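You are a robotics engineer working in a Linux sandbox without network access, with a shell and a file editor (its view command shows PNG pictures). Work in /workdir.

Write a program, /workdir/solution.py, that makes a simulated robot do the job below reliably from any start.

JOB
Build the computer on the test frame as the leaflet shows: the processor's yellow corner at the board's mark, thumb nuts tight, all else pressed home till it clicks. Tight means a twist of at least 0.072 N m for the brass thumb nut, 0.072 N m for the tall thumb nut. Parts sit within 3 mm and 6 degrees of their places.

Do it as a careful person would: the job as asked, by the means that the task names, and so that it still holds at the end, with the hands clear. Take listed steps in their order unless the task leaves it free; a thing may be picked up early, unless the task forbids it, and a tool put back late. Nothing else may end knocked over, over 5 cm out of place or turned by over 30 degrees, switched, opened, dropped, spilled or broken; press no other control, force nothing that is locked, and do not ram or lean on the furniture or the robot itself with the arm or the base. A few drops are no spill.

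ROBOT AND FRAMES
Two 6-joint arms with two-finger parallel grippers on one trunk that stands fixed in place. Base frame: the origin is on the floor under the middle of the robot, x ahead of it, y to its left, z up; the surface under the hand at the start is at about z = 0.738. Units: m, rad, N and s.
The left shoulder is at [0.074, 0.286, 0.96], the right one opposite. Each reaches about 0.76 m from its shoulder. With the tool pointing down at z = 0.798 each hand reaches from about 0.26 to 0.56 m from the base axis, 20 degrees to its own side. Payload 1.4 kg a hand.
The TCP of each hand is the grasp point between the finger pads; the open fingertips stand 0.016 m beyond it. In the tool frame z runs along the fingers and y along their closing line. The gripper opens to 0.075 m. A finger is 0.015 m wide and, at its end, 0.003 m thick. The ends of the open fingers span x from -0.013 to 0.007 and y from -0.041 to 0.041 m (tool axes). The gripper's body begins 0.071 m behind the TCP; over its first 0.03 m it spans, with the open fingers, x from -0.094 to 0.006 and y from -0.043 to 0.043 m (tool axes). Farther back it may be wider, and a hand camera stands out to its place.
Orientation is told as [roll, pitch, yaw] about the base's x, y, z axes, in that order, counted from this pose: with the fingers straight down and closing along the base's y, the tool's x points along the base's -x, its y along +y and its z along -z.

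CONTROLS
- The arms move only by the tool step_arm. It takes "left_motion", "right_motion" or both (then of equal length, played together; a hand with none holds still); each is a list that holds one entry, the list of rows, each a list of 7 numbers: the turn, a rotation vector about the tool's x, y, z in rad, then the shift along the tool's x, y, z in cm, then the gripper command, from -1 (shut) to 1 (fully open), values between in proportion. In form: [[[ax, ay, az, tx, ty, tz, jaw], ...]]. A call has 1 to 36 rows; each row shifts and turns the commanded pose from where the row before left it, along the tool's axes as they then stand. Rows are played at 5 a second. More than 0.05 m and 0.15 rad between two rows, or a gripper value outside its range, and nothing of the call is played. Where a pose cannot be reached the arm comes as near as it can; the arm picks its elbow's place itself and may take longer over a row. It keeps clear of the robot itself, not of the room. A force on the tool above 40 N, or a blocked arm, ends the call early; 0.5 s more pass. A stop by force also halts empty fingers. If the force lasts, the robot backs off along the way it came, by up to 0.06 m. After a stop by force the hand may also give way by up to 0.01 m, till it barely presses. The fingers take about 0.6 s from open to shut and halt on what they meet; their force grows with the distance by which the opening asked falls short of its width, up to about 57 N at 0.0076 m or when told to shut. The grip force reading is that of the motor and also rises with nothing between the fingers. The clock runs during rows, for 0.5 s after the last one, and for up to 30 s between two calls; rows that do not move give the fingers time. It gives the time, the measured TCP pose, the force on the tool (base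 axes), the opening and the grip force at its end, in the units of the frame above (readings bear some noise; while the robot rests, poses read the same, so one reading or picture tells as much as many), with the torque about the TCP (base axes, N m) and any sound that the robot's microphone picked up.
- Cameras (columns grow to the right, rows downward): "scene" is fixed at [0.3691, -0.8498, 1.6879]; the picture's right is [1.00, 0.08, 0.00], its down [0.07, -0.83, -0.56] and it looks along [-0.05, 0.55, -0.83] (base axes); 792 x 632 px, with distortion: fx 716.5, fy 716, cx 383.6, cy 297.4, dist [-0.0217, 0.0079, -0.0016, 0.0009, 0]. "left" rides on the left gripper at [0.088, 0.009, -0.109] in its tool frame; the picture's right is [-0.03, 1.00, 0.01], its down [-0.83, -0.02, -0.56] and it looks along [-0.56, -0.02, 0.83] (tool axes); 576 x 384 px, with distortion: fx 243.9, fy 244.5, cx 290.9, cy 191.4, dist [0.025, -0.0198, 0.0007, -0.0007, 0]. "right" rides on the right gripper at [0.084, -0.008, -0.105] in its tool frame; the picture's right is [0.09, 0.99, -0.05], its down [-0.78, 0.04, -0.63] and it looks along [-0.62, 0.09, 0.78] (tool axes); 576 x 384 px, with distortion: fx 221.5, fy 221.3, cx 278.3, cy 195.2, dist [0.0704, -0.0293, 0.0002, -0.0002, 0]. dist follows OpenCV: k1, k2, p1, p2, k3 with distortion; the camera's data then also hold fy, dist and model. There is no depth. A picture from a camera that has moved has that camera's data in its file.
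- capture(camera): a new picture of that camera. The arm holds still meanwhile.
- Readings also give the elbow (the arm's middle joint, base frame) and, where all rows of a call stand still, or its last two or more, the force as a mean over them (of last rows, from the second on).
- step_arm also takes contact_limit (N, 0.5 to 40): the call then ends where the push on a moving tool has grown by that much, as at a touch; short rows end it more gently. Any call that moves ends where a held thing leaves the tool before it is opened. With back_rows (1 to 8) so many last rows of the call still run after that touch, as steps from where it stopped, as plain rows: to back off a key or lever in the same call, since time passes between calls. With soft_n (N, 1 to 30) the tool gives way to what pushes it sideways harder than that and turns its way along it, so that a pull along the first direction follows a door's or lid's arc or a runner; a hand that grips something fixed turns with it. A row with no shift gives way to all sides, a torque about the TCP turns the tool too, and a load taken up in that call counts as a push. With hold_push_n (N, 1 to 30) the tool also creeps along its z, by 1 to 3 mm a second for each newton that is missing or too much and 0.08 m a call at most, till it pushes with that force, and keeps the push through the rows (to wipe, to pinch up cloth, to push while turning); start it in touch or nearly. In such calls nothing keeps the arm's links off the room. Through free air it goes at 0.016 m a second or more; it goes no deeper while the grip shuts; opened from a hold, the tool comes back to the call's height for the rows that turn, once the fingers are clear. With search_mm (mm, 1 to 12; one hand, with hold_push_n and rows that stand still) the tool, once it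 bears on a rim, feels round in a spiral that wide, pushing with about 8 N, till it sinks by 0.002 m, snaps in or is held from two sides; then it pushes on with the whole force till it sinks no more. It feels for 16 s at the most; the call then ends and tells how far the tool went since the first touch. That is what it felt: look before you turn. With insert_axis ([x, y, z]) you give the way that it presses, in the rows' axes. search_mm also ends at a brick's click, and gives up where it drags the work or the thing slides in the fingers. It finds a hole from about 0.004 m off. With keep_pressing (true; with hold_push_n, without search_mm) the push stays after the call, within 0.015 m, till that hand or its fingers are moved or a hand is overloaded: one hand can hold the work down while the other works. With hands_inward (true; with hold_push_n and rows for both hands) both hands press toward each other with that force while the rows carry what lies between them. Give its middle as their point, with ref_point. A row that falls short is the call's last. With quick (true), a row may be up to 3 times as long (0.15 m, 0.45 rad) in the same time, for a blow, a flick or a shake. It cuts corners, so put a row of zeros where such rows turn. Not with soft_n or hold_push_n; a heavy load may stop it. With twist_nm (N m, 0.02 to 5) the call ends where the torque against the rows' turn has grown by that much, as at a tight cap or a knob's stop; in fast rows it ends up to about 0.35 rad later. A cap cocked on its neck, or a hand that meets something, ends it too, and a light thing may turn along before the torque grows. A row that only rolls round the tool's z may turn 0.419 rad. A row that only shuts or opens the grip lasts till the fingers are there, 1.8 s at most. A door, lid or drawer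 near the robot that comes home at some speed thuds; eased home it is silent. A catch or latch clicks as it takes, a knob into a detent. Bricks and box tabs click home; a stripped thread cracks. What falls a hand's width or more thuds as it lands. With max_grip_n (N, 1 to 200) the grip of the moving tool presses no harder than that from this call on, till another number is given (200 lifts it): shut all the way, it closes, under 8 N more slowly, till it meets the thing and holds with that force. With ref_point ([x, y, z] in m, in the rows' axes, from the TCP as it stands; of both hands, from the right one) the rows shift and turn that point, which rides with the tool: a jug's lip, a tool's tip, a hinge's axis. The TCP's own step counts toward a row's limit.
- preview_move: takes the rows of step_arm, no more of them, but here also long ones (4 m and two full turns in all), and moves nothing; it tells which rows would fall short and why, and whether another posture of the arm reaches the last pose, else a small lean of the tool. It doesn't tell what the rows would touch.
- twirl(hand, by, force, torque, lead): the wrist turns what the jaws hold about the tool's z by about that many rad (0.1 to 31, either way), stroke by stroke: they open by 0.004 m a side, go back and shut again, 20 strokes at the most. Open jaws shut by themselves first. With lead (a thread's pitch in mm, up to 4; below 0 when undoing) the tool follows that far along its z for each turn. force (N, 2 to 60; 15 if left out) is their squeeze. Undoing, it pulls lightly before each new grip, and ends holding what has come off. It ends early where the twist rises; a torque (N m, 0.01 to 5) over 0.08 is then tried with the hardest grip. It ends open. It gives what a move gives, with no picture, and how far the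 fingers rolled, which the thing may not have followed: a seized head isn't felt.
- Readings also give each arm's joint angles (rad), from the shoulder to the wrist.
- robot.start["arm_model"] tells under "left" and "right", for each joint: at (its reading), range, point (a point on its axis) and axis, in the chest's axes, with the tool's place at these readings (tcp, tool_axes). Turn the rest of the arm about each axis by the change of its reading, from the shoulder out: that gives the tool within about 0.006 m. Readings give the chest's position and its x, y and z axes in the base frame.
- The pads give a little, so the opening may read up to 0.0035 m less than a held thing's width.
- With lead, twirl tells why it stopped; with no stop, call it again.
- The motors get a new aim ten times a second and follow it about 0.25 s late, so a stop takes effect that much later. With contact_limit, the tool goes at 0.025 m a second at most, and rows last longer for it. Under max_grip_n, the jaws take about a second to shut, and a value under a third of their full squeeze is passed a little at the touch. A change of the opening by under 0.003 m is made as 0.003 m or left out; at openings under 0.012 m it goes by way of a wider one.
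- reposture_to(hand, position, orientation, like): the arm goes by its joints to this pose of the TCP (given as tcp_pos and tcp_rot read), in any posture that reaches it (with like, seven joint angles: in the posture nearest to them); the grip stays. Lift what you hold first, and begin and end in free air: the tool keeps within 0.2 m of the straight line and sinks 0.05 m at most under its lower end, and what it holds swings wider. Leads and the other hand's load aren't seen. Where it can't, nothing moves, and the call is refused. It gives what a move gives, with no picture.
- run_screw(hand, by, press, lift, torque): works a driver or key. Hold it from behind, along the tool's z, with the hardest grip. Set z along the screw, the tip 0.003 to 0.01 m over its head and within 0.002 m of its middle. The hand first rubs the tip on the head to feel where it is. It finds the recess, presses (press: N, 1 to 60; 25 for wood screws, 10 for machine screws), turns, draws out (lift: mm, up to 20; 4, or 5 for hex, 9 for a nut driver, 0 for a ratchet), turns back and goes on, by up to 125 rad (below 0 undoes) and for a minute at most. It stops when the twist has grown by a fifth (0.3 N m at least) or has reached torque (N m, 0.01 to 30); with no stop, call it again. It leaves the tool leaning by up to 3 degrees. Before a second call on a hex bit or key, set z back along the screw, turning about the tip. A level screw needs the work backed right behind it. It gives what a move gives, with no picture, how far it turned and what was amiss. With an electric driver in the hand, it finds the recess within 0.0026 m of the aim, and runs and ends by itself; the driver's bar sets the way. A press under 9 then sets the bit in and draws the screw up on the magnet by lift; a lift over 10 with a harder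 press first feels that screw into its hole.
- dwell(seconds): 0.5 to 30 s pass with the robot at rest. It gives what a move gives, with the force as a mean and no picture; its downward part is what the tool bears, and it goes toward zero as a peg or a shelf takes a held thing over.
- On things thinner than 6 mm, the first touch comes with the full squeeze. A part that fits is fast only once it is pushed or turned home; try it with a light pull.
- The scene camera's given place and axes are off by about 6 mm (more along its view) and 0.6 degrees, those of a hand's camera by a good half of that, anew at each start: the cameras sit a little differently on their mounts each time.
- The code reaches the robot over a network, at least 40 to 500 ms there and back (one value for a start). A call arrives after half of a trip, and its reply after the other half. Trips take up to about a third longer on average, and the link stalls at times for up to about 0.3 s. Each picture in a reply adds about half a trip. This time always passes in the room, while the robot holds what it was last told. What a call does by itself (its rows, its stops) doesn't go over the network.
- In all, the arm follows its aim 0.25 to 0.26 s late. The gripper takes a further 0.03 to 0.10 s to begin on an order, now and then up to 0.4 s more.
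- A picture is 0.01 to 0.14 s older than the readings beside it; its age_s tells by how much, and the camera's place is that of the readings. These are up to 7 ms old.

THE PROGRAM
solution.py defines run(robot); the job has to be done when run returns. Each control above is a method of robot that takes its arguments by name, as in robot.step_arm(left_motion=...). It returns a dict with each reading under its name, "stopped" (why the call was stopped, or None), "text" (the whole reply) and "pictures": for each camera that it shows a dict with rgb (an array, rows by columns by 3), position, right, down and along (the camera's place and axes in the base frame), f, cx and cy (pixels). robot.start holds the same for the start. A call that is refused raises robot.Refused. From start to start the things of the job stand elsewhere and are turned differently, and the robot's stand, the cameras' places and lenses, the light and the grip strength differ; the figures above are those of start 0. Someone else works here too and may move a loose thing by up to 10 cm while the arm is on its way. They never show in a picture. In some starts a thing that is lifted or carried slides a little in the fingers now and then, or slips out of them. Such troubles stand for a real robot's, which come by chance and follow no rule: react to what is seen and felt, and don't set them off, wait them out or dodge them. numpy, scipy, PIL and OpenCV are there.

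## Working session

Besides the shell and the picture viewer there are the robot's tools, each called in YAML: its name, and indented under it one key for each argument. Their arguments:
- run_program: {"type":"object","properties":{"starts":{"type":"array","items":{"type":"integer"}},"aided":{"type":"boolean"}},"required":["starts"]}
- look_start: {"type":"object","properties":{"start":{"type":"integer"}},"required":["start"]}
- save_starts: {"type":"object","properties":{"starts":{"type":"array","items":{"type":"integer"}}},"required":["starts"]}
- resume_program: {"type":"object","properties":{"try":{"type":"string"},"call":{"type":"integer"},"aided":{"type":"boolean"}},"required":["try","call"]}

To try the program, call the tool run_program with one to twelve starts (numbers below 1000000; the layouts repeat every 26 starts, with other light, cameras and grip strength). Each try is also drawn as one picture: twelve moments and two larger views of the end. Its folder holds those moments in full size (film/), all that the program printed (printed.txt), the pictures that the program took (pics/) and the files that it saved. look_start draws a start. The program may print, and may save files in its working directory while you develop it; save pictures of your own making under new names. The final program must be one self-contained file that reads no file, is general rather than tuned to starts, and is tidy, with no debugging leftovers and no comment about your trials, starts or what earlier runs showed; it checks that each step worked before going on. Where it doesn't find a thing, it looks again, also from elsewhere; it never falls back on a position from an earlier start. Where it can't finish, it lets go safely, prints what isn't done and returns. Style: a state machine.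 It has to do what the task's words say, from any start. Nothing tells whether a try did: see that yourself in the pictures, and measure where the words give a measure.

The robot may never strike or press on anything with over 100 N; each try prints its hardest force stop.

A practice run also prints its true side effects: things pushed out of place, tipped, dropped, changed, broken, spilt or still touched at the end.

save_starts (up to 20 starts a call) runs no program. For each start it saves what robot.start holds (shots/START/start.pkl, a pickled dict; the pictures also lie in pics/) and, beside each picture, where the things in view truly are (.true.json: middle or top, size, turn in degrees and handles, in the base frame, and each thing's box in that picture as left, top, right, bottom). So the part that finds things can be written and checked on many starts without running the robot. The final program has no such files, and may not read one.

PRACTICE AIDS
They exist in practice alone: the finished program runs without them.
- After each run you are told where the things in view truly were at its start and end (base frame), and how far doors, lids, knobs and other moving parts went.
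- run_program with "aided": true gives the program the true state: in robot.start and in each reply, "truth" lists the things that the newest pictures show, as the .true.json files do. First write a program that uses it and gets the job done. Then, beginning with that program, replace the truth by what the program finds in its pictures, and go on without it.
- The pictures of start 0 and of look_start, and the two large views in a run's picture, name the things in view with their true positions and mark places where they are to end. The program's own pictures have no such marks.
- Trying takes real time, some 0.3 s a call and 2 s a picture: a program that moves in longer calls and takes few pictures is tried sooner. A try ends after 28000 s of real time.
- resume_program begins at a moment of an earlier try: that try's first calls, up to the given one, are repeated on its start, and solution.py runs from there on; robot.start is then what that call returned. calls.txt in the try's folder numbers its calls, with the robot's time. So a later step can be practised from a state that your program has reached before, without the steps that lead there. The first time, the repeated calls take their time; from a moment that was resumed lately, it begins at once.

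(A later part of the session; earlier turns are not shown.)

```bash
cd /workdir && cat src/j_transfer.py src/h_world.py
```

```text
# ---------------------------------------------------------------------------------------------
# Choosing hand and grasp, and where to set a part down when one grasp cannot do it all
# ---------------------------------------------------------------------------------------------

STAND_OFF, ARMS_LENGTH, LEG_COST = 0.035, 0.07, 2.5
ORIENTATIONS = Rotation.from_quat(np.random.default_rng(0).normal(size=(1500, 4))).as_matrix()
SLIDES = np.array([shift(distance * way[:3, 0]) @ turn(2, angle * DEG) for distance in (0, 0.018, 0.034, 0.06, 0.09, 0.12, 0.16)
                   for way in yaws(12 if distance else 1) for angle in (0, -10, 10, -20, 20, -35, 35, -50, 50)])


def backed_off(poses, distance=STAND_OFF):
    """Where a hand comes from to take hold, and goes to after letting go: back along the fingers, and up."""
    return shift(distance * unit(UP - poses[..., :3, 2])) @ poses


def gape(world, grasp, skew=0.0):
    """How far the jaws open to pass over a part that is skewed against them by some angle."""
    return min(round(grasp.width * world.size / np.cos(skew) + 0.022 * np.tan(skew) + 0.009, 3), FULL_OPENING)


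class Leg:
    """What one hand does with a part. It takes the part turned some way round, with the hand off the grasp by a
    misfit. It brings the part to a station, to a meeting with the other hand's grasp, or some way round to its seat."""

    def __init__(self, arm, grasp, turned=UPRIGHT, misfit=UPRIGHT):
        self.arm, self.grasp, self.turned, self.misfit = arm, grasp, turned, misfit
        self.station = self.meeting = self.taker = self.way = None


class Grips:
    """The cost of holding a part with each arm and grasp, for any poses of the part."""

    def __init__(self, world, thing, grasps=None):
        self.world, self.thing, self.grasps = world, thing, grasps or thing.kind.grasps
        self.tools = np.array([grasp.tool(world.size) for grasp in self.grasps])
        if isinstance(thing.parent, Arm):
            self.tools[self.grasps.index(thing.grasp)] = inverse(thing.pose.T)
        self.clutter = Clutter.around(world, but=[thing])
        own = np.array([[grasp.cost + thing.failures[arm.hand, grasp] for grasp in self.grasps] for arm in world.arms])
        self.own = self.by_clearance(self.tools[None], own[None], Clutter(-np.inf, [(np.eye(4), thing.shape.blocks)]))[0]

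    def by_reach(self, hands):
        """Costs by pose, arm and grasp, of hand poses given by pose and grasp."""
        lean, slant = angle_from_up(-hands[..., :3, 2]), abs(hands[..., 2, 1])
        costs = np.stack([np.where((lean < 1.2) & (slant < 0.65), lean ** 2 + 4 * slant, np.inf)] * 2, 1) + self.own
        for a, arm in enumerate(self.world.arms):
            for height in (0, 0.025):
                p, g = np.nonzero(np.isfinite(costs[:, a]))
                room = arm.room(raised(hands[p, g], height))
                costs[p, a, g] += np.where(room > 0.03, 5 * np.maximum(0.25 - room, 0), np.inf)
        return costs

    def by_clearance(self, hands, costs, clutter, skew=0.0):
        """These costs, raised where the hand comes close to clutter."""
        costs, openings = costs.copy(), np.array([gape(self.world, grasp, skew) for grasp in self.grasps])
        for (a, arm), opening in itertools.product(enumerate(self.world.arms), np.unique(openings)):
            balls = hand_balls(arm, opening)
            balls[:, 3] += 0.03 * np.maximum(-balls[:, 2], 0)
            pairs = np.argwhere(np.isfinite(costs[:, a]) & (openings == opening))
            for p, g in (batch.T for batch in np.array_split(pairs, len(pairs) // 1000 + 1)):
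                gap = clutter.gap(hands[p, g], balls, 0.002)
                if clutter is self.clutter:
                    gap = np.minimum(gap, clutter.gap(backed_off(hands[p, g], 0.02), balls, 0.002))
                costs[p, a, g] += np.where(gap > -0.001, 400 * (0.002 - gap), np.inf)
        return costs

    def at(self, T):
        """Costs by arm and grasp of holding the part in a pose, and the ways round that cost least."""
        hands = (T @ self.thing.kind.turns)[:, None] @ self.tools
        costs = self.by_clearance(hands, self.by_reach(hands), self.clutter)
        return costs.min(0), self.thing.kind.turns[costs.argmin(0)]

    def taking(self):
        """Like at(), for the part as it lies, with the misfits that the closing jaws put right."""
        hands = (self.thing.T @ self.thing.kind.turns)[:, None] @ self.tools
        bites = shift(np.array([grasp.bite for grasp in self.grasps]))
        pivots, wide = shift((hands @ bites)[..., :3, 3]), np.array([grasp.width > 0.025 for grasp in self.grasps])
        best, turned, misfits = np.full(self.own.shape, np.inf), *np.zeros((2, *self.own.shape, 4, 4))
        if isinstance(self.thing.parent, Arm):
            best[self.world.arms.index(self.thing.parent), self.grasps.index(self.thing.grasp)] = 0
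            return best, turned + UPRIGHT, misfits + UPRIGHT
        for skew, side in itertools.product(np.arange(0, 36 if self.thing.parent is self.world.table else 1, 7) * DEG, (1, -1)):
            skewed = pivots @ turn(2, side * skew) @ inverse(pivots) @ hands
            costs = self.by_reach(skewed) + 12 * skew + np.where(wide & (skew > 0.3), np.inf, 0)
            costs = self.by_clearance(skewed, np.where(costs < best, costs, np.inf), self.clutter, skew)
            better, way = costs.min(0) < best, costs.argmin(0)
            best[better], turned[better] = costs.min(0)[better], self.thing.kind.turns[way][better]
            misfits[better] = (inverse(hands) @ skewed)[way, np.arange(len(wide))][better]
        return best, turned, misfits


def free_spots(world, thing, shunned=()):
    """Places on the table with room for a part, spread out, the roomiest first. shunned: circles to keep out of."""
    spots = np.array(list(itertools.product(np.arange(0.2, 0.66, 0.02), np.arange(-0.6, 0.61, 0.02), [world.level + 0.01])))
    clutter, chart = Clutter.around(world, but=[thing]), world.chart
    clutter.level = -np.inf
    room = np.minimum(clutter.gap(shift(spots), np.zeros((1, 4)), 0.2), chart.to_edge[chart.cells(spots)])
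    for middle, radius in shunned:
        room = np.minimum(room, norm(spots[:, :2] - middle[:2]) - radius)
    room = np.minimum(room - thing.shape.radius, 0.06) - 0.02 * norm(spots[:, :2] - (0.36, 0))
    chosen = []
    for spot in spots[np.argsort(-room)[:(room > 0.012).sum()]]:
        if all(norm(spot - other) > 0.03 + 0.15 * norm(spot[:2] - (0.36, 0)) for other in chosen):
            chosen.append(spot)
    return np.array(chosen[:16]).reshape(-1, 3)


def stations(world, thing, shunned=()):
    """Poses in which a part may be set down on the table."""
    shape, poses = thing.shape, []
    for spot, rest in itertools.product(free_spots(world, thing, shunned), thing.kind.rests[list(thing.kind.stable)]):
        height = world.level - ((shape.corners - shape.middle) @ rest[2, :3]).min()
        ways = yaws(12)[:max(12 // len(thing.kind.turns), 1) if rest[2, 2] > 0.9 else 12]
        poses += list(shift((*spot[:2], height)) @ ways @ rest @ shift(-shape.middle))
    return poses


@functools.cache
def passing_costs(world, kind):
    """Costs, by the left hand's grasp and the right hand's, of passing a part from one to the other."""
    tools = np.array([grasp.tool(world.size) for grasp in kind.grasps])
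    openings = np.array([gape(world, grasp) for grasp in kind.grasps])
    facing = tools[:, :3, 2] @ tools[:, :3, 2].T
    gaps = np.zeros_like(facing)
    for left, right in itertools.product(np.unique(openings), repeat=2):
        blocks, balls = np.vstack([Shape(finger_solids(left)).blocks, HAND_BLOCKS[1:]]), hand_balls(world.arms[1], right)
        balls[:, 3] += 0.15 * np.maximum(-balls[:, 2], 0)
        for g in np.flatnonzero(openings == left):
            others = (openings == right) & (facing[g] < 0.6)
            gaps[g, others] = Clutter(-np.inf, [(tools[g], blocks)]).gap(tools[others], balls, 0.012)
    return np.where(gaps > 0.003, LEG_COST + 150 * (0.012 - gaps) + (facing + 0.2) ** 2, np.inf)


def meeting(world, thing, grasps):
    """A pose in the air in which both hands can hold a part, the left and the right with these grasps."""
    places = [(x, y, world.level + z) for x in (0.3, 0.37) for y in (-0.1, 0, 0.1) for z in (0.16, 0.21)]
    poses = (shift(places)[:, None] @ pose(ORIENTATIONS, np.zeros((len(ORIENTATIONS), 3))) @ shift(-thing.shape.middle)).reshape(-1, 4, 4)
    costs, clutter = np.zeros(len(poses)), Clutter.around(world, but=[thing])
    for arm, grasp in zip(world.arms, grasps):
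        hands = poses @ grasp.tool(world.size)
        room = np.minimum(arm.room(hands), arm.room(hands @ shift((0, 0, -ARMS_LENGTH))))
        costs += np.where(room > 0.15, 4 * np.maximum(0.5 - room, 0), np.inf) + (1 + (hands @ arm.mount.T)[:, 2, 2]) ** 2
    for k in np.argsort(costs)[:min(np.isfinite(costs).sum(), 40)]:
        if all(clutter.gap(poses[k] @ grasp.tool(world.size) @ shift([(0, 0, 0), (0, 0, -ARMS_LENGTH)]), hand_balls(arm, 0.03)).min() > 0.025
               for arm, grasp in zip(world.arms, grasps)):
            return poses[k], costs[k]
    return None, np.inf


class Route:
    """The cheapest way to bring a part to a pose. Where circles are shunned, it first goes to a station outside them.

    A hold is an arm with a grasp, numbered arm by arm. The hold changes at stations on the table or from hand to
    hand; each such change is checked in full only once it is part of the cheapest way."""

    def __init__(self, world, thing, goal, shunned=()):
        self.world, self.thing, self.shunned, self.grips = world, thing, shunned, Grips(world, thing)
        self.taking, self.turned, self.misfits = self.grips.taking()
        self.ending, self.ways = self.grips.at(goal)
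        self.count, self.ending = len(self.grips.grasps), 1.5 * self.ending
        if isinstance(thing.parent, Arm) and thing.failures[thing.parent.hand, thing.grasp] >= 2:
            self.ending[self.taking == 0] += 4 * LEG_COST
        roundabout = shunned or not (self.taking + self.ending).min() < self.taking.min() + self.ending.min() + LEG_COST
        self.places = stations(world, thing, shunned) if roundabout else []
        turns = thing.kind.turns[::len(thing.kind.turns) // 12 or 1]
        self.holding = np.array([self.grips.by_reach((T @ turns)[:, None] @ self.grips.tools).min(0).ravel() for T in self.places]
                                + [np.full(2 * self.count, np.inf)])
        self.passing = np.full((2 * self.count, 2 * self.count), np.inf)
        if roundabout and thing.kind.handed:
            costs = passing_costs(world, thing.kind) + (self.grips.own[0][:, None] + self.grips.own[1]) / 4
            self.passing[:self.count, self.count:], self.passing[self.count:, :self.count] = costs, costs.T
        self.station_ways, self.meetings = {}, {}

    def cheapest(self):
        """The holds of the cheapest way, each with the station at which it ends, if at any."""
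        onward, choices = self.ending.ravel(), []
        for legs_before in (3, 2, 1, 0):
            leaving = self.holding + onward
            options = self.holding + leaving.min(1)[:, None] + LEG_COST
            if legs_before or not self.shunned:
                options = np.vstack([options, self.passing + onward[:, None], self.ending.ravel()])
            onward = options.min(0)
            choices.insert(0, (options.argmin(0), leaving.argmin(1)))
        hold, way = (self.taking.ravel() + onward).argmin(), []
        self.cost = self.taking.ravel()[hold] + onward[hold]
        for chosen, leavers in choices if np.isfinite(self.cost) else ():
            station = chosen[hold] if chosen[hold] < len(self.holding) else None
            way.append((hold, station))
            hold = chosen[hold] - len(self.holding) if station is None else leavers[station]
            if hold == 2 * self.count:
                return way
        return way + [(hold, None)] if way else []

    def checked(self, way):
        """Whether all changes of hold on a way have been checked. If not, the first that was not is checked now."""
        for (hold, station), (after, _) in zip(way, way[1:] + [(None, None)]):
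            if station is not None and station not in self.station_ways:
                costs, ways = self.grips.at(self.places[station])
                self.holding[station], self.station_ways[station] = costs.ravel(), ways.reshape(-1, 4, 4)
                return False
            if station is None and after is not None and (hold, after) not in self.meetings:
                T, cost = meeting(self.world, self.thing, [self.grips.grasps[k % self.count] for k in sorted((hold, after))])
                self.meetings[hold, after] = self.meetings[after, hold] = T
                self.passing[[hold, after], [after, hold]] += max(cost - 1.5, 0) / 2
                return False
        return True

    def first_leg(self):
        way = self.cheapest()
        while not self.checked(way):
            way = self.cheapest()
        if not way:
            return None
        (hold, station), grasps = way[0], self.grips.grasps
        a, g = divmod(hold, self.count)
        self.thing.note = '%.1f ' % self.cost + ''.join('LR'[k // self.count] + '%.0f' % (grasps[k % self.count].lean / DEG) + str((grasps[k % self.count].point * 1e3).round().astype(int).tolist()).replace(' ', '') + ('=' if s is None else '_') for k, s in way) + ('~%.0f' % (norm(to_twist(self.misfits[a, g])[:3]) / DEG)).replace('~0', '')  #DBG
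        leg = Leg(self.world.arms[a], grasps[g], self.turned[a, g], self.misfits[a, g])
        if station is not None:
            leg.station = self.places[station] @ self.station_ways[station][hold]
        elif len(way) > 1:
            leg.meeting, leg.taker = self.meetings[hold, way[1][0]], grasps[way[1][0] % self.count]
        else:
            leg.way = self.ways[a, g]
        return leg


def astray(thing, T):
    """How far pose(s) of a thing are from where it first stood, as a share of what may remain at the end."""
    moved = to_twist(inverse(thing.home) @ T)
    return np.maximum(norm(moved[..., :3]) / (30 * DEG), norm(moved[..., 3:]) / 0.05)


def clear_slides(world, thing, poses):
    """Whether a thing, with all that it carries, can slide to each of some poses; and the clutter that stays behind."""
    load = [one for one in world.known() if thing in one.chain()]
    clutter, chart = Clutter.around(world, but=load), world.chart
    widest = max(load, key=lambda one: one.shape.radius)
    points = apply(inverse(thing.T) @ widest.T, part_balls(widest.shape)[:, :3])
    balls, beside = np.c_[points, np.zeros(len(points))], Clutter(-np.inf, clutter.groups, chart)
    least = min(0.012, beside.gap(thing.T, balls) - 0.001)
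    inside = chart.to_edge[chart.cells(poses[:, :3, 3])] >= min(widest.shape.radius, chart.to_edge[chart.cells(thing.T[:3, 3])])
    return np.array([ok and beside.gap(straight(thing.T, T, 0.02), balls).min() > least for ok, T in zip(inside, poses)]), clutter


def sliding(world, thing, riders=(), leeway=0.75):
    """The leg that slides a thing to where parts that ride on it, each given with its pose, are best within reach.
    None if it stands well enough."""
    thing.home = thing.T if thing.home is None else thing.home
    poses = np.array([thing.T, *thing.home @ SLIDES])
    far = astray(thing, poses)
    costs = np.where(far < leeway, far + 1.5 * (far > 0.75), np.inf)
    for rider, T in riders:
        grips, some = Grips(world, rider), np.isfinite(costs)
        hands = (poses[some] @ inverse(thing.T) @ T)[:, None] @ rider.kind.turns[::len(rider.kind.turns) // 12 or 1]
        costs[some] += 2 * grips.by_reach(hands.reshape(-1, 1, 4, 4) @ grips.tools).reshape(some.sum(), -1).min(1)
    order = np.argsort(costs)[:min((costs < costs[0] - 1).sum(), 250)]
    if not len(order):
        return None
    grips, (clear, clutter) = Grips(world, thing), clear_slides(world, thing, poses[order])
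    taking, hands = grips.at(thing.T)[0], poses[order, None] @ grips.tools
    totals = grips.by_clearance(hands, grips.by_reach(hands) + taking + np.where(clear, 2 * costs[order], np.inf)[:, None, None], clutter)
    if not np.isfinite(totals.min()):
        return None
    k, a, g = np.unravel_index(totals.argmin(), totals.shape)
    leg = Leg(world.arms[a], grips.grasps[g])
    leg.station = poses[order[k]]
    trace('slide', 'LR'[a], grips.grasps[g].lean / DEG, grips.grasps[g].width * 1e3, to_twist(inverse(thing.T) @ leg.station)[2:5] * (57, 1e3, 1e3), costs[0], costs[order[k]], taking[a, g])  #DBG
    return leg


# ---------------------------------------------------------------------------------------------
# What is known of the things on the table, kept up to date from the hands' pictures
# ---------------------------------------------------------------------------------------------

class Thing:
    """A part whose pose is kept against its parent: the table, an arm or another thing. No parent: not found."""

    def __init__(self, world, kind):
        self.world, self.kind = world, kind
        self.parent, self.grasp, self.hint, self.home, self.seated = None, None, None, None, False
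        self.pose = UnknownPose(world.belief, np.eye(4), 0.0)
        self.evidence, self.looks, self.failures = np.zeros(len(kind.lookalikes)), 0, collections.Counter()

    def placed(self):
        return self.parent.placed() @ self.pose.placed()

    @property
    def T(self):
        return self.parent.T @ self.pose.T

    @property
    def found(self):
        return self.parent.found if isinstance(self.parent, Thing) else self.parent is not None

    @property
    def shape(self):
        return self.kind.shape.scaled(self.world.size)

    @property
    def middle(self):
        return apply(self.T, self.shape.middle[None])[0]

    @property
    def lookalikes(self):
        return pose(self.kind.lookalikes[:, :3, :3], self.kind.lookalikes[:, :3, 3] * self.world.size)

    @property
    def certainty(self):
        """How strong the evidence is that the part lies this way round."""
        return -self.evidence[1:].max(initial=-np.inf)

    def chain(self):
        """The things that carry this one, the lowest first, and then this one."""
        return [*(self.parent.chain() if isinstance(self.parent, Thing) else ()), self]

    def riders(self):
        return [thing for thing in self.world.things if thing.parent is self]

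    def attach(self, parent, placed=None, covariance=0.0, seated=False):
        self.pose.assign(parent.placed().inverse() @ (placed or self.placed()), covariance)
        self.parent, self.seated = parent, seated

    def lose(self):
        """Forget the pose, but for a hint of where to look."""
        for rider in self.riders() if self.kind is TRAY else ():
            rider.lose()
        self.hint, self.parent = self.T, None

    def relabel(self, turned):
        """Give the part other axes of its own, without moving it."""
        self.pose.assign(self.pose.placed() @ turned, 0.0)
        for rider in self.riders():
            rider.pose.assign(self.world.belief.certain(inverse(turned)) @ rider.pose.placed(), 0.0)

    def play(self, axes, degrees, millimetres):
        return play(self.T, axes, degrees, millimetres)

    def freedom(self):
        """How the part may have moved unnoticed: sliding between the fingers, or on what it lies on."""
        if isinstance(self.parent, Arm):
            return self.play(self.parent.T @ shift((0, 0, 0.01)), (1.5, 8, 1.5), (3, 0.4, 3))
        if self.seated:
            return self.play(shift(self.middle), 0.01, (0.15, 0.15, 0.01))
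        tilt = 1.5 if isinstance(self.parent, Thing) else self.kind.wobble
        return self.play(shift(self.middle), (tilt, tilt, 5), (4, 4, min(tilt, 1)))


class World:
    def __init__(self, robot, kinds):
        self.belief = Belief()
        trunk = UnknownPose(self.belief, shift((0, 0, 0.9)), spread((0.7, 1, 0), 0))
        self.arms = [Arm(robot, hand, self.belief, trunk) for hand in SHOULDER]
        self.scale = Unknown(self.belief, [0.97], 0.04)
        self.table = UnknownPose(self.belief, shift((0, 0, 0.74)), spread(0, (0, 0, 8)))
        self.things = [Thing(self, kind) for kind in kinds]
        self.chart = None

    @property
    def size(self):
        return self.scale.value[0]

    @property
    def level(self):
        return self.table.T[2, 3]

    def sized(self, place):
        """A shift given in mm at full size."""
        offset = np.array(place) * MM
        return Placed(shift(offset * self.size), np.outer(np.r_[0, 0, 0, offset], self.scale.J))

    def known(self, but=()):
        return [thing for thing in self.things if thing.found and thing not in but]

    def of_kind(self, *kinds):
        return [thing for thing in self.things if thing.kind in kinds]

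    def held_by(self, arm):
        return next((thing for thing in self.things if thing.parent is arm), None)

    def other(self, arm):
        return self.arms[arm is self.arms[0]]

    def bodies(self, view, but=()):
        """Shapes and poses, in the camera's axes, of all that may show in a view."""
        eye = inverse(view.arm.T @ view.arm.mount.T)
        hands = [(shape, eye @ arm.T) for arm, shape in view.hands]
        return hands + [(thing.shape, eye @ thing.T) for thing in self.known(but)]

    def look(self, arm):
        """A new picture, with the arms as they stand now."""
        view = View(arm.capture(), arm.tint, arm.wood)
        arm.wood = view.wood
        view.hands = [(copy.copy(one), Shape(finger_solids(one.opening) + palm_solids(one.opening))) for one in (arm, self.other(arm))]
        view.arm = view.hands[0][0]
        return view

    def seen_from(self, view, placed):
        """A pose in the camera's axes. A kit that is larger than believed looks nearer."""
        seen = view.arm.camera().inverse() @ placed
        seen.J[3:] -= np.outer(seen.T[:3, 3] @ seen.T[:3, :3] / self.size, self.scale.J)
        return seen

    def reading(self, seen, fit):
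        """A fit as a measurement for the filter."""
        damping = np.linalg.inv(self.belief.covariance(seen.J) + spread(2, 3)) * 0.1
        miss = to_twist(inverse(seen.T) @ fit.pose) + np.linalg.solve(fit.information + damping, fit.gradient)
        return seen.J, miss, fit.information / 4

    def learn(self, J, miss, information):
        self.belief.update(J, miss, information / max(1, self.belief.surprise(J, miss, information) / 14) ** 2)

    def see_fingers(self, view):
        """The fingers in a picture tell where the camera sits on the hand."""
        seen = view.arm.mount.placed().inverse()
        fit = Fit(view, Shape(finger_solids(view.arm.opening)), seen.T, self.belief.covariance(seen.J) + spread(0.3, 1),
                  [(Shape(palm_solids(view.arm.opening)), seen.T)], (12, 6, 3, 2))
        self.last = fit, 0, 0  #DBG
        if fit.quality > 0.55:
            J, miss, information = self.reading(seen, fit)
            self.learn(J, miss, blunted(information, play(np.eye(4), shift((0, 0, 0.012)), 1.2, 0.4)))

    def tell_apart(self, view, thing, fit, doubt, others):
        """Add to the evidence on which way round a thing lies, and return the fit for the likeliest way."""
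        fits = [fit] + [Fit(view, thing.shape, fit.pose @ turned, doubt, others, (5, 3, 2)) for turned in thing.lookalikes[1:]]
        thing.evidence += lookalike_evidence(view, thing.shape, [one.pose for one in fits], others)
        thing.evidence += [one.quality * min(fit.length, 150) for one in fits]
        best = thing.evidence.argmax()
        thing.relabel(thing.lookalikes[best])
        thing.evidence = np.roll(thing.evidence, -best) - thing.evidence[best]
        return fits[best]

    def track(self, view, thing):
        """Refine a thing's pose. True: it is there; False: it is not; None: the view does not show its place."""
        held, freedom = isinstance(thing.parent, Arm), thing.freedom()
        seen, shape, others = self.seen_from(view, thing.placed()), thing.shape, self.bodies(view, [thing])
        doubt = 2 * self.belief.covariance(seen.J) + spread(0.3, 0.5)
        fit = search(view, shape, seen.T, doubt, others)
        if fit.length < 15:
            return None
        if fit.quality < 0.55 or self.belief.surprise(*self.reading(seen, fit)) > 12:
            moved = search(view, shape, fit.pose, doubt + freedom, others)
            fit = moved if moved.quality > fit.quality + (0.1 if held else 0.02) else fit
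        self.last = fit, self.belief.surprise(*self.reading(seen, fit)), self.reading(seen, fit)[1]  #DBG
        if fit.quality < 0.4:
            return False
        if not held and thing.certainty < 400:
            fit = self.tell_apart(view, thing, fit, doubt + 0.1 * freedom, others)
        J, miss, information = self.reading(self.seen_from(view, thing.placed()), fit)
        for share in (0.03, 0.2, 1, 4):
            if fit.quality > 0.5 and self.belief.surprise(J, miss, information) > 14:
                thing.pose.loosen(share * freedom)
                thing.looks = 0
        thing.looks = thing.looks + 1 if held else 1
        self.learn(J, miss, information / thing.looks ** 2)
        return True
```

```bash
cd /workdir && cat src/k_finding.py src/i_motion.py
```

```text
# ---------------------------------------------------------------------------------------------
# Finding the parts and the free table
# ---------------------------------------------------------------------------------------------

class Sighting:
    """A place in a view that looks like a part of some kind, lying in the pose `rest`."""

    def __init__(self, world, view, kind, rest, wobble):
        self.view, self.rest, self.wobble = view, rest, wobble
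        shape, others, eye = kind.shape.scaled(world.size), world.bodies(view), inverse(view.arm.camera().T)
        self.place, step = apply(rest, shape.middle[None])[0], shape.radius / MM / 8 + 1
        self.extent = np.cov(apply(rest, shape.corners).T)
        doubt = play(rest, shift(self.place), (2 + wobble, 2 + wobble, 6), (step, step, 4))
        pixels = step * MM * view.focal[0] / norm((eye @ rest)[:3, 3])
        self.fit = Fit(view, shape, eye @ rest, doubt, others, [reach for reach in (20, 10, 5) if reach < 2.5 * pixels] + [3, 2])
        self.colour = colour_match(view, shape, self.fit.pose, others) if self.fit.quality > 0.3 else 0
        self.score = self.fit.quality * self.colour * min(self.fit.length / 50, 1) ** 0.5


def spot(world, view, things, strayed):
    """The likeliest sightings of parts of one kind. One that has strayed may lie in any way, off its holder,
    or askew on top of other things."""
    kind, count = things[0].kind, len(things) + 1
    for thing in things:
        if thing.hint is not None and apply(thing.hint, thing.shape.corners)[:, 2].min() > world.level + 0.015:
            yield Sighting(world, view, kind, thing.hint, 8)
    open_pixels = view.uncovered(world.bodies(view, [thing for thing in world.known() if thing.kind in (TRAY, CARRIER)]))
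    ground = view.wooden(view.features) | (open_pixels > view.uncovered(world.bodies(view)))
    rests = {kind.perch: range(kind.usual_rests)} | ({0.0: range(len(kind.rests))} if strayed else {})
    for perch, numbers in rests.items():
        poses = likely_poses(view, view.arm.camera().T, kind, world.size, numbers, world.level + perch * world.size, open_pixels, ground)
        for rest in itertools.islice(poses, count * len(numbers)):
            yield Sighting(world, view, kind, rest, kind.wobble)


def strongest_group(world, sightings):
    """The sightings that agree on the likeliest pose, the best first; their weight; and those of other places."""
    places, extents = np.array([s.place for s in sightings]), np.array([s.extent.ravel() for s in sightings])
    doubts = np.array([np.trace(world.belief.covariance(world.seen_from(s.view, world.belief.certain(s.rest)).J)[3:, 3:])
                       for s in sightings])
    together = norm(places[:, None] - places) < 0.008 + 2 * np.sqrt(doubts[:, None] + doubts)
    alike = together & (norm(extents[:, None] - extents) < 0.5 * norm(extents)) & (abs(places[:, None, 2] - places[:, 2]) < 0.003)
    weights = alike @ np.array([sighting.score ** 2 for sighting in sightings])
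    group = sorted(itertools.compress(sightings, alike[weights.argmax()]), key=lambda sighting: -sighting.score)
    return group, np.sqrt(weights.max()), list(itertools.compress(sightings, ~together[weights.argmax()]))


def adopt(world, thing, group):
    """Take a group of sightings for a thing. Yields views with fits that agree on the thing's axes."""
    thing.attach(world.table, world.table.placed() @ (inverse(world.table.T) @ group[0].rest))
    tilt = thing.kind.wobble
    thing.pose.loosen(thing.play(shift(thing.middle), (tilt, tilt, 20), (60, 60, 0.4 + tilt / 5)))
    thing.evidence[:] = 0
    labels = (thing.lookalikes[:, None] @ thing.kind.turns).reshape(-1, 4, 4)
    for sighting in group:
        view, angles = sighting.view, norm(to_twist(inverse(thing.T) @ sighting.rest @ labels)[:, :3])
        fit = Fit(view, thing.shape, sighting.fit.pose @ labels[angles.argmin()], thing.play(shift(thing.middle), 2, 4),
                  world.bodies(view, [thing]))
        if angles.min() < 0.4 and fit.quality > 0.35:
            yield view, thing, fit


def confirm(world, thing, views):
    """Views with fits that bear a newly found thing out; none if most views deny it."""
    seen, denials = [], 0
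    for view in views:
        doubt, others = thing.play(shift(thing.middle), 1.5, 3), world.bodies(view, [thing])
        fit = Fit(view, thing.shape, inverse(view.arm.camera().T) @ thing.T, doubt, others)
        if fit.length > 15 and fit.quality > 0.4:
            seen.append((view, thing, world.tell_apart(view, thing, fit, doubt, others)))
        denials += fit.length > 40 and fit.quality < 0.25
    return seen if len(seen) > denials else []


def discover(world, views, wanted, strayed=False):
    """Look in pictures for those of some things that are missing, and learn the arms' errors on the way."""
    def measure():
        for view, thing, fit in fits:
            seen = world.seen_from(view, thing.placed())
            fit.resize(thing.shape)
            J, miss, information = world.reading(seen, fit)
            yield J, miss, blunted(information, play(seen.T, np.eye(4), 0.2, 1))

    missing = {kind: [thing for thing in wanted if thing.kind is kind and not thing.parent] for kind in KIT}
    spotted = {kind: [sighting for view in views for sighting in spot(world, view, things, strayed) if sighting.score > 0.1]
               for kind, things in missing.items() if things}
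    fits, found = [], []
    for kind, sightings in spotted.items():
        for thing in missing[kind]:
            group, weight, sightings = strongest_group(world, sightings) if sightings else ([], 0, [])
            thing.weight = weight  #DBG
            if weight > 0.2:
                found.append(thing)
                fits += adopt(world, thing, group)
        kind.next = strongest_group(world, sightings)[1] if sightings else 0  #DBG
    world.belief.adjust(measure)
    fits = []
    for thing in found:
        confirmed = confirm(world, thing, views)
        fits += confirmed
        thing.parent = thing.parent if confirmed else None
    world.belief.P = world.belief.adjust(measure)
    for thing in found:
        if thing.kind is PROCESSOR and thing.parent and thing.T[2, 3] > world.level + 0.006:
            world.of_kind(CARRIER)[0].attach(world.table, thing.placed() @ world.sized((0, 0, -11.2)))
    lodge(world, world.of_kind(TRAY)[0])


def lodge(world, tray):
    """Parts that stand on the slotted stand move with it. One in its outer slot tells which way round it is."""
    for thing in world.of_kind(MEMORY, STICK):
        if tray.found and thing.parent is world.table and angle_from_up(thing.T[:3, 2]) < 0.3:
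            place = (inverse(tray.T) @ thing.T)[:3, 3]
            if (abs(place[:2]) < tray.shape.high[:2]).all():
                thing.attach(tray, covariance=spread((1.5, 0.1, 1), (2, 2, 0.1)), seated=True)
                if thing.kind is MEMORY and abs(place[1]) > 0.031:
                    tray.relabel(tray.lookalikes[int(place[1] < 0)])
                    tray.evidence[1] = -300


class Chart:
    """Map of the table top: how far each place is from its edge, and from anything large that is not a part."""

    CELL, CORNER, SHAPE = 0.01, np.array([-0.2, -1.1]), (160, 220)

    def __init__(self, world, views):
        places = np.argwhere(np.ones(self.SHAPE)) * self.CELL + self.CORNER
        looks, votes = np.zeros((2, *self.SHAPE))
        for view in views:
            seen = apply(inverse(view.arm.camera().T), np.c_[places, np.full(len(places), world.level)])
            cells = view.cells(view.project(seen).reshape(*self.SHAPE, 2))
            shown = view.uncovered(world.bodies(view))[cells]
            looks += shown
            votes += shown * view.wooden(view.features[cells])
        wood = np.uint8(votes > 0.3 * looks)
        _, pieces, sizes, _ = cv2.connectedComponentsWithStats(cv2.erode(wood, np.ones((3, 3))))
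        largest = np.argwhere(pieces == 1 + sizes[1:, cv2.CC_STAT_AREA].argmax())
        parts = np.transpose(self.cells(np.array([thing.middle for thing in world.known()])))
        top = cv2.fillConvexPoly(np.zeros_like(wood), cv2.convexHull(np.int32(np.vstack([largest, parts])[:, ::-1])), 1)
        strange = cv2.morphologyEx(top * (1 - wood) * (looks > 0), cv2.MORPH_OPEN, cv2.getStructuringElement(cv2.MORPH_ELLIPSE, (7, 7)))
        strange = cv2.dilate(strange, np.ones((5, 5))) * (1 - wood) * (looks > 0)
        self.to_edge, self.to_strange = ((cv2.distanceTransform(mask, cv2.DIST_L2, 5) - 0.5) * self.CELL for mask in (top, 1 - strange))

    def cells(self, points):
        whole = np.clip((points[..., :2] - self.CORNER) / self.CELL + 0.5, 0, np.array(self.SHAPE) - 1).astype(int)
        return whole[..., 0], whole[..., 1]


# ---------------------------------------------------------------------------------------------
# Keeping clear of things, travelling, and choosing from where to look
# ---------------------------------------------------------------------------------------------

CHEST_BEAM = np.array([[-0.1, -0.45, 0.79], [0.17, 0.45, 0.85]])
FINGER_ROWS = [(14.7, -5.8, 5.3, 1.3, 1.3), (11, -7.5, 5.3, 1.5, 1.5), (5, -10.6, 5.2, 1.9, 1.9), (-1, -15.3, 5, 2.4, 2.4),
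               (-8, -20.6, 4.4, 3.3, 3), (-16, -28.5, 3.8, 4.6, 3.8), (-26, -41, 2, 7.8, 5.7), (-39, -57, 0, 12, 8)]
HAND_BLOCKS = np.array([[[-50, -42, -43], [8, 42, 16]], [[-98, -48, -210], [8, 48, -43]], [[8, -25, -140], [110, 25, -92]]]) * MM


def hand_balls(arm, opening):
    """Middles and radii of balls that cover a hand, in the tool's axes."""
    balls = [(x, side * (opening / MM / 2 + y), z, radius) for z, x0, x1, y, radius in FINGER_ROWS
             for x in np.linspace(x0, x1, 5) for side in (-1, 1)]
    balls += [(x, y, z, 15) for x in (-84, -58, -33, -8) for y in (-32, 0, 32) for z in (-60, -88) if y or z < -70]
    balls += [(-44, 0, z, 40) for z in (-120, -155, -190)]
    camera = arm.mount.T[:3, 3] / MM + (6, 0, -8)
    balls += [(*camera, 20), (*(camera - (30, 0, 5)), 12), (*(camera - (60, 0, 10)), 12)]
    return np.array(balls) * MM


def part_balls(shape):
    """Points all over the underside and the top of a part's bounding box."""
    counts = np.ceil((shape.high - shape.low) / 0.02).astype(int) + 1
    axes = [np.linspace(*span) for span in zip(shape.low, shape.high, counts)]
    return np.array([(*point, 0) for point in itertools.product(*axes)])


class Clutter:
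    """The table, what else its chart shows, and sets of blocks, each set with its pose."""

    def __init__(self, level, groups, chart=None):
        self.level, self.groups, self.chart = level, groups, chart

    @classmethod
    def around(cls, world, arm=None, but=()):
        """All that is in the way of an arm; given none, the other hand is left out."""
        groups = [(np.eye(4), CHEST_BEAM[None])]
        groups += [(thing.T, thing.shape.blocks) for thing in world.known(but) if thing.parent is not arm]
        if arm:
            other = world.other(arm)
            forearm = other.footing().T @ link_poses(other.hand, other.q)[2]
            groups += [(other.T, HAND_BLOCKS + [[-0.02], [0.02]]), (forearm, np.array([[[-0.07, -0.08, -0.05], [0.32, 0.08, 0.13]]]))]
        return cls(world.level, groups, world.chart)

    def gap(self, poses, balls, enough=0.03):
        """For each pose, the least distance of balls that ride on it from the clutter."""
        middles = apply(poses, balls[:, :3])
        radii = np.broadcast_to(balls[:, 3], middles.shape[:-1])
        gaps = np.minimum(middles[..., 2] - self.level - radii, enough)
        if self.chart:
            gaps = np.minimum(gaps, self.chart.to_strange[self.chart.cells(middles)] - radii)
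        for T, blocks in self.groups:
            local = (middles - T[:3, 3]) @ T[:3, :3]
            near = np.maximum(blocks[:, 0].min(0) - local, local - blocks[:, 1].max(0)).max(-1) - radii < gaps
            points, least = local[near], np.inf
            for low, high in blocks if len(points) else ():
                outside = np.maximum(low - points, points - high)
                least = np.minimum(least, norm(np.maximum(outside, 0)) + np.minimum(outside.max(-1), 0))
            gaps[near] = np.minimum(gaps[near], least - radii[near])
        return gaps.min(-1)


def load_balls(world, arm):
    balls, held = hand_balls(arm, arm.opening), world.held_by(arm)
    if held:
        points = part_balls(held.shape)
        balls = np.vstack([balls, np.c_[apply(held.pose.T, points[:, :3]), points[:, 3]]])
    return balls


def inward(arm, T):
    return unit((SHOULDER[arm.hand] - T[..., :3, 3]) * (1, 1, 0))


def lifted(arm, T, height):
    """T raised to a height, and drawn toward the shoulder as far as the arm's reach makes necessary."""
    rise = max(height - T[2, 3], 0)
    for share, back in itertools.product((1, 0.6, 0.3), (0, 0.02, 0.04, 0.07, -0.03)):
        above = shift(share * rise * UP + back * inward(arm, T)) @ T
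        if abs(back) <= 0.6 * share * rise and arm.room(above) > 0.015:
            return above
    return arm.nearest(raised(T, rise))


def travel(world, arm, goal):
    """Take the hand to a pose by the lowest way that is clear."""
    clutter, balls, start = Clutter.around(world, arm), load_balls(world, arm), arm.T
    ends = clutter.gap(np.array([start, goal]), balls)
    best, best_gap, bulge = None, -np.inf, np.clip(2 - abs(np.linspace(-2, 2, 25)), 0, 1)[:, None]
    for tuck, height in itertools.product((0, 0.07, 0.14), world.level + np.array([0, 0.1, 0.14, 0.19, 0.25, 0.32])):
        up, over = lifted(arm, start, height), lifted(arm, goal, height)
        across = arm.pose_at(np.linspace(arm.angles(up), arm.angles(over), 25))
        across = arm.nearest(shift(tuck * bulge * inward(arm, across)) @ across)
        length = norm(np.diff(apply(across, balls[:, :3]), axis=0)).sum(0).max()
        spare = clutter.gap(across, balls).min() - min(0.025, ends.min() - 0.004 + 0.1 * length)
        if spare > best_gap:
            best, best_gap = [up, *across[3:-1:3], over] if tuck else [up, over], spare
        if spare >= 0:
            break
    if best_gap < -0.022:
        raise Setback(f"no clear way for the {arm.hand} hand")
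    *way, over = best
    eased = arm.pose_at(arm.angles(over) + np.clip(arm.angles(way[-1]) - arm.angles(over), -0.03, 0.03))
    arm.follow([*straight(start, way[0], 0.025), *way, eased, *straight(over, goal, 0.025), goal])


def park(world, arm):
    """Take a hand out of the way, to its own side."""
    outward = np.sign(SHOULDER[arm.hand][1])
    rest = shift(SHOULDER[arm.hand]) @ turn(2, outward) @ shift((0.22, 0, 0.03)) @ DOWN
    if norm(arm.T[:3, 3] - rest[:3, 3]) > 0.03:
        travel(world, arm, rest)


def make_way(world, arm, goal):
    """Park the other hand if it is anywhere near this one's way to a pose."""
    other = world.other(arm)
    way = arm.pose_at(np.linspace(arm.angles(arm.T), arm.angles(goal), 8))[:, :2, 3]
    reaching = np.linspace(SHOULDER[other.hand], other.T[:3, 3], 8)[:, :2]
    if norm(way[:, None] - reaching).min() < 0.27:
        park(world, other)


def go(world, arm, goal):
    make_way(world, arm, goal)
    travel(world, arm, goal)


def hidden(world, thing, eyes):
    """For each of some places, the share of a thing's corners that other things or the hand that holds it hide."""
    bodies = [(one.shape, one.T) for one in world.known([thing]) if norm(one.middle - thing.middle) < 0.1 + one.shape.radius]
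    if isinstance(thing.parent, Arm):
        bodies.append((Shape(finger_solids(thing.parent.opening) + palm_solids(thing.parent.opening)), thing.parent.T))
    corners = apply(raised(thing.T, 0.002), np.array(list(itertools.product(*zip(thing.shape.low, thing.shape.high)))))
    return np.array([np.mean(np.max([shape.cast(apply(inverse(T), eye[None])[0], (corners - eye) @ T[:3, :3])[0]
                                     for shape, T in bodies], 0, initial=0) > 1.02) for eye in eyes])


def vantage(world, arm, point, distance, preference, thing=None):
    """The cost of the best pose from which a hand's camera has a point, or a thing there, in view; and that pose.

    preference gives the cost of each direction of view."""
    leans = turn(1, -np.arange(-30, 61, 15) * DEG)[:, None] @ turn(0, np.array([0, -0.4, 0.4]))
    hands = (yaws(24)[:, None] @ leans.reshape(-1, 4, 4) @ DOWN).reshape(-1, 4, 4)
    cameras = hands @ arm.mount.T
    directions = cameras[:, :3, :3] @ unit(np.array([0, -0.33, 1]))
    stretches = np.array([1, 1.2, 1.45, 1.75, 2.1])[:, None]
    poses = shift(point - cameras[:, :3, 3] - distance * stretches[..., None] * directions) @ hands
    way = abs(arm.angles(poses) - arm.q) @ np.array([0.3, 0.1, 0.1, 0.1, 0.3, 0.1])
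    costs = np.where(arm.room(poses) > 0.1, preference(directions) + 2 * (stretches - 1) + way, np.inf).ravel()
    poses, order = poses.reshape(-1, 4, 4), np.argsort(costs)[:np.isfinite(costs).sum()]
    clutter, balls = Clutter.around(world, arm if thing and thing.parent is world.other(arm) else None), load_balls(world, arm)
    clear = (k for batch in np.array_split(order, len(order) // 50 + 1) for k in batch[clutter.gap(poses[batch], balls) > 0.022])
    clear = list(itertools.islice(clear, 150 if thing else 1))
    if not clear:
        return np.inf, None
    costs = costs[clear] + (4 * hidden(world, thing, (poses[clear] @ arm.mount.T)[:, :3, 3]) if thing else 0)
    return costs.min(), poses[clear[costs.argmin()]]
```

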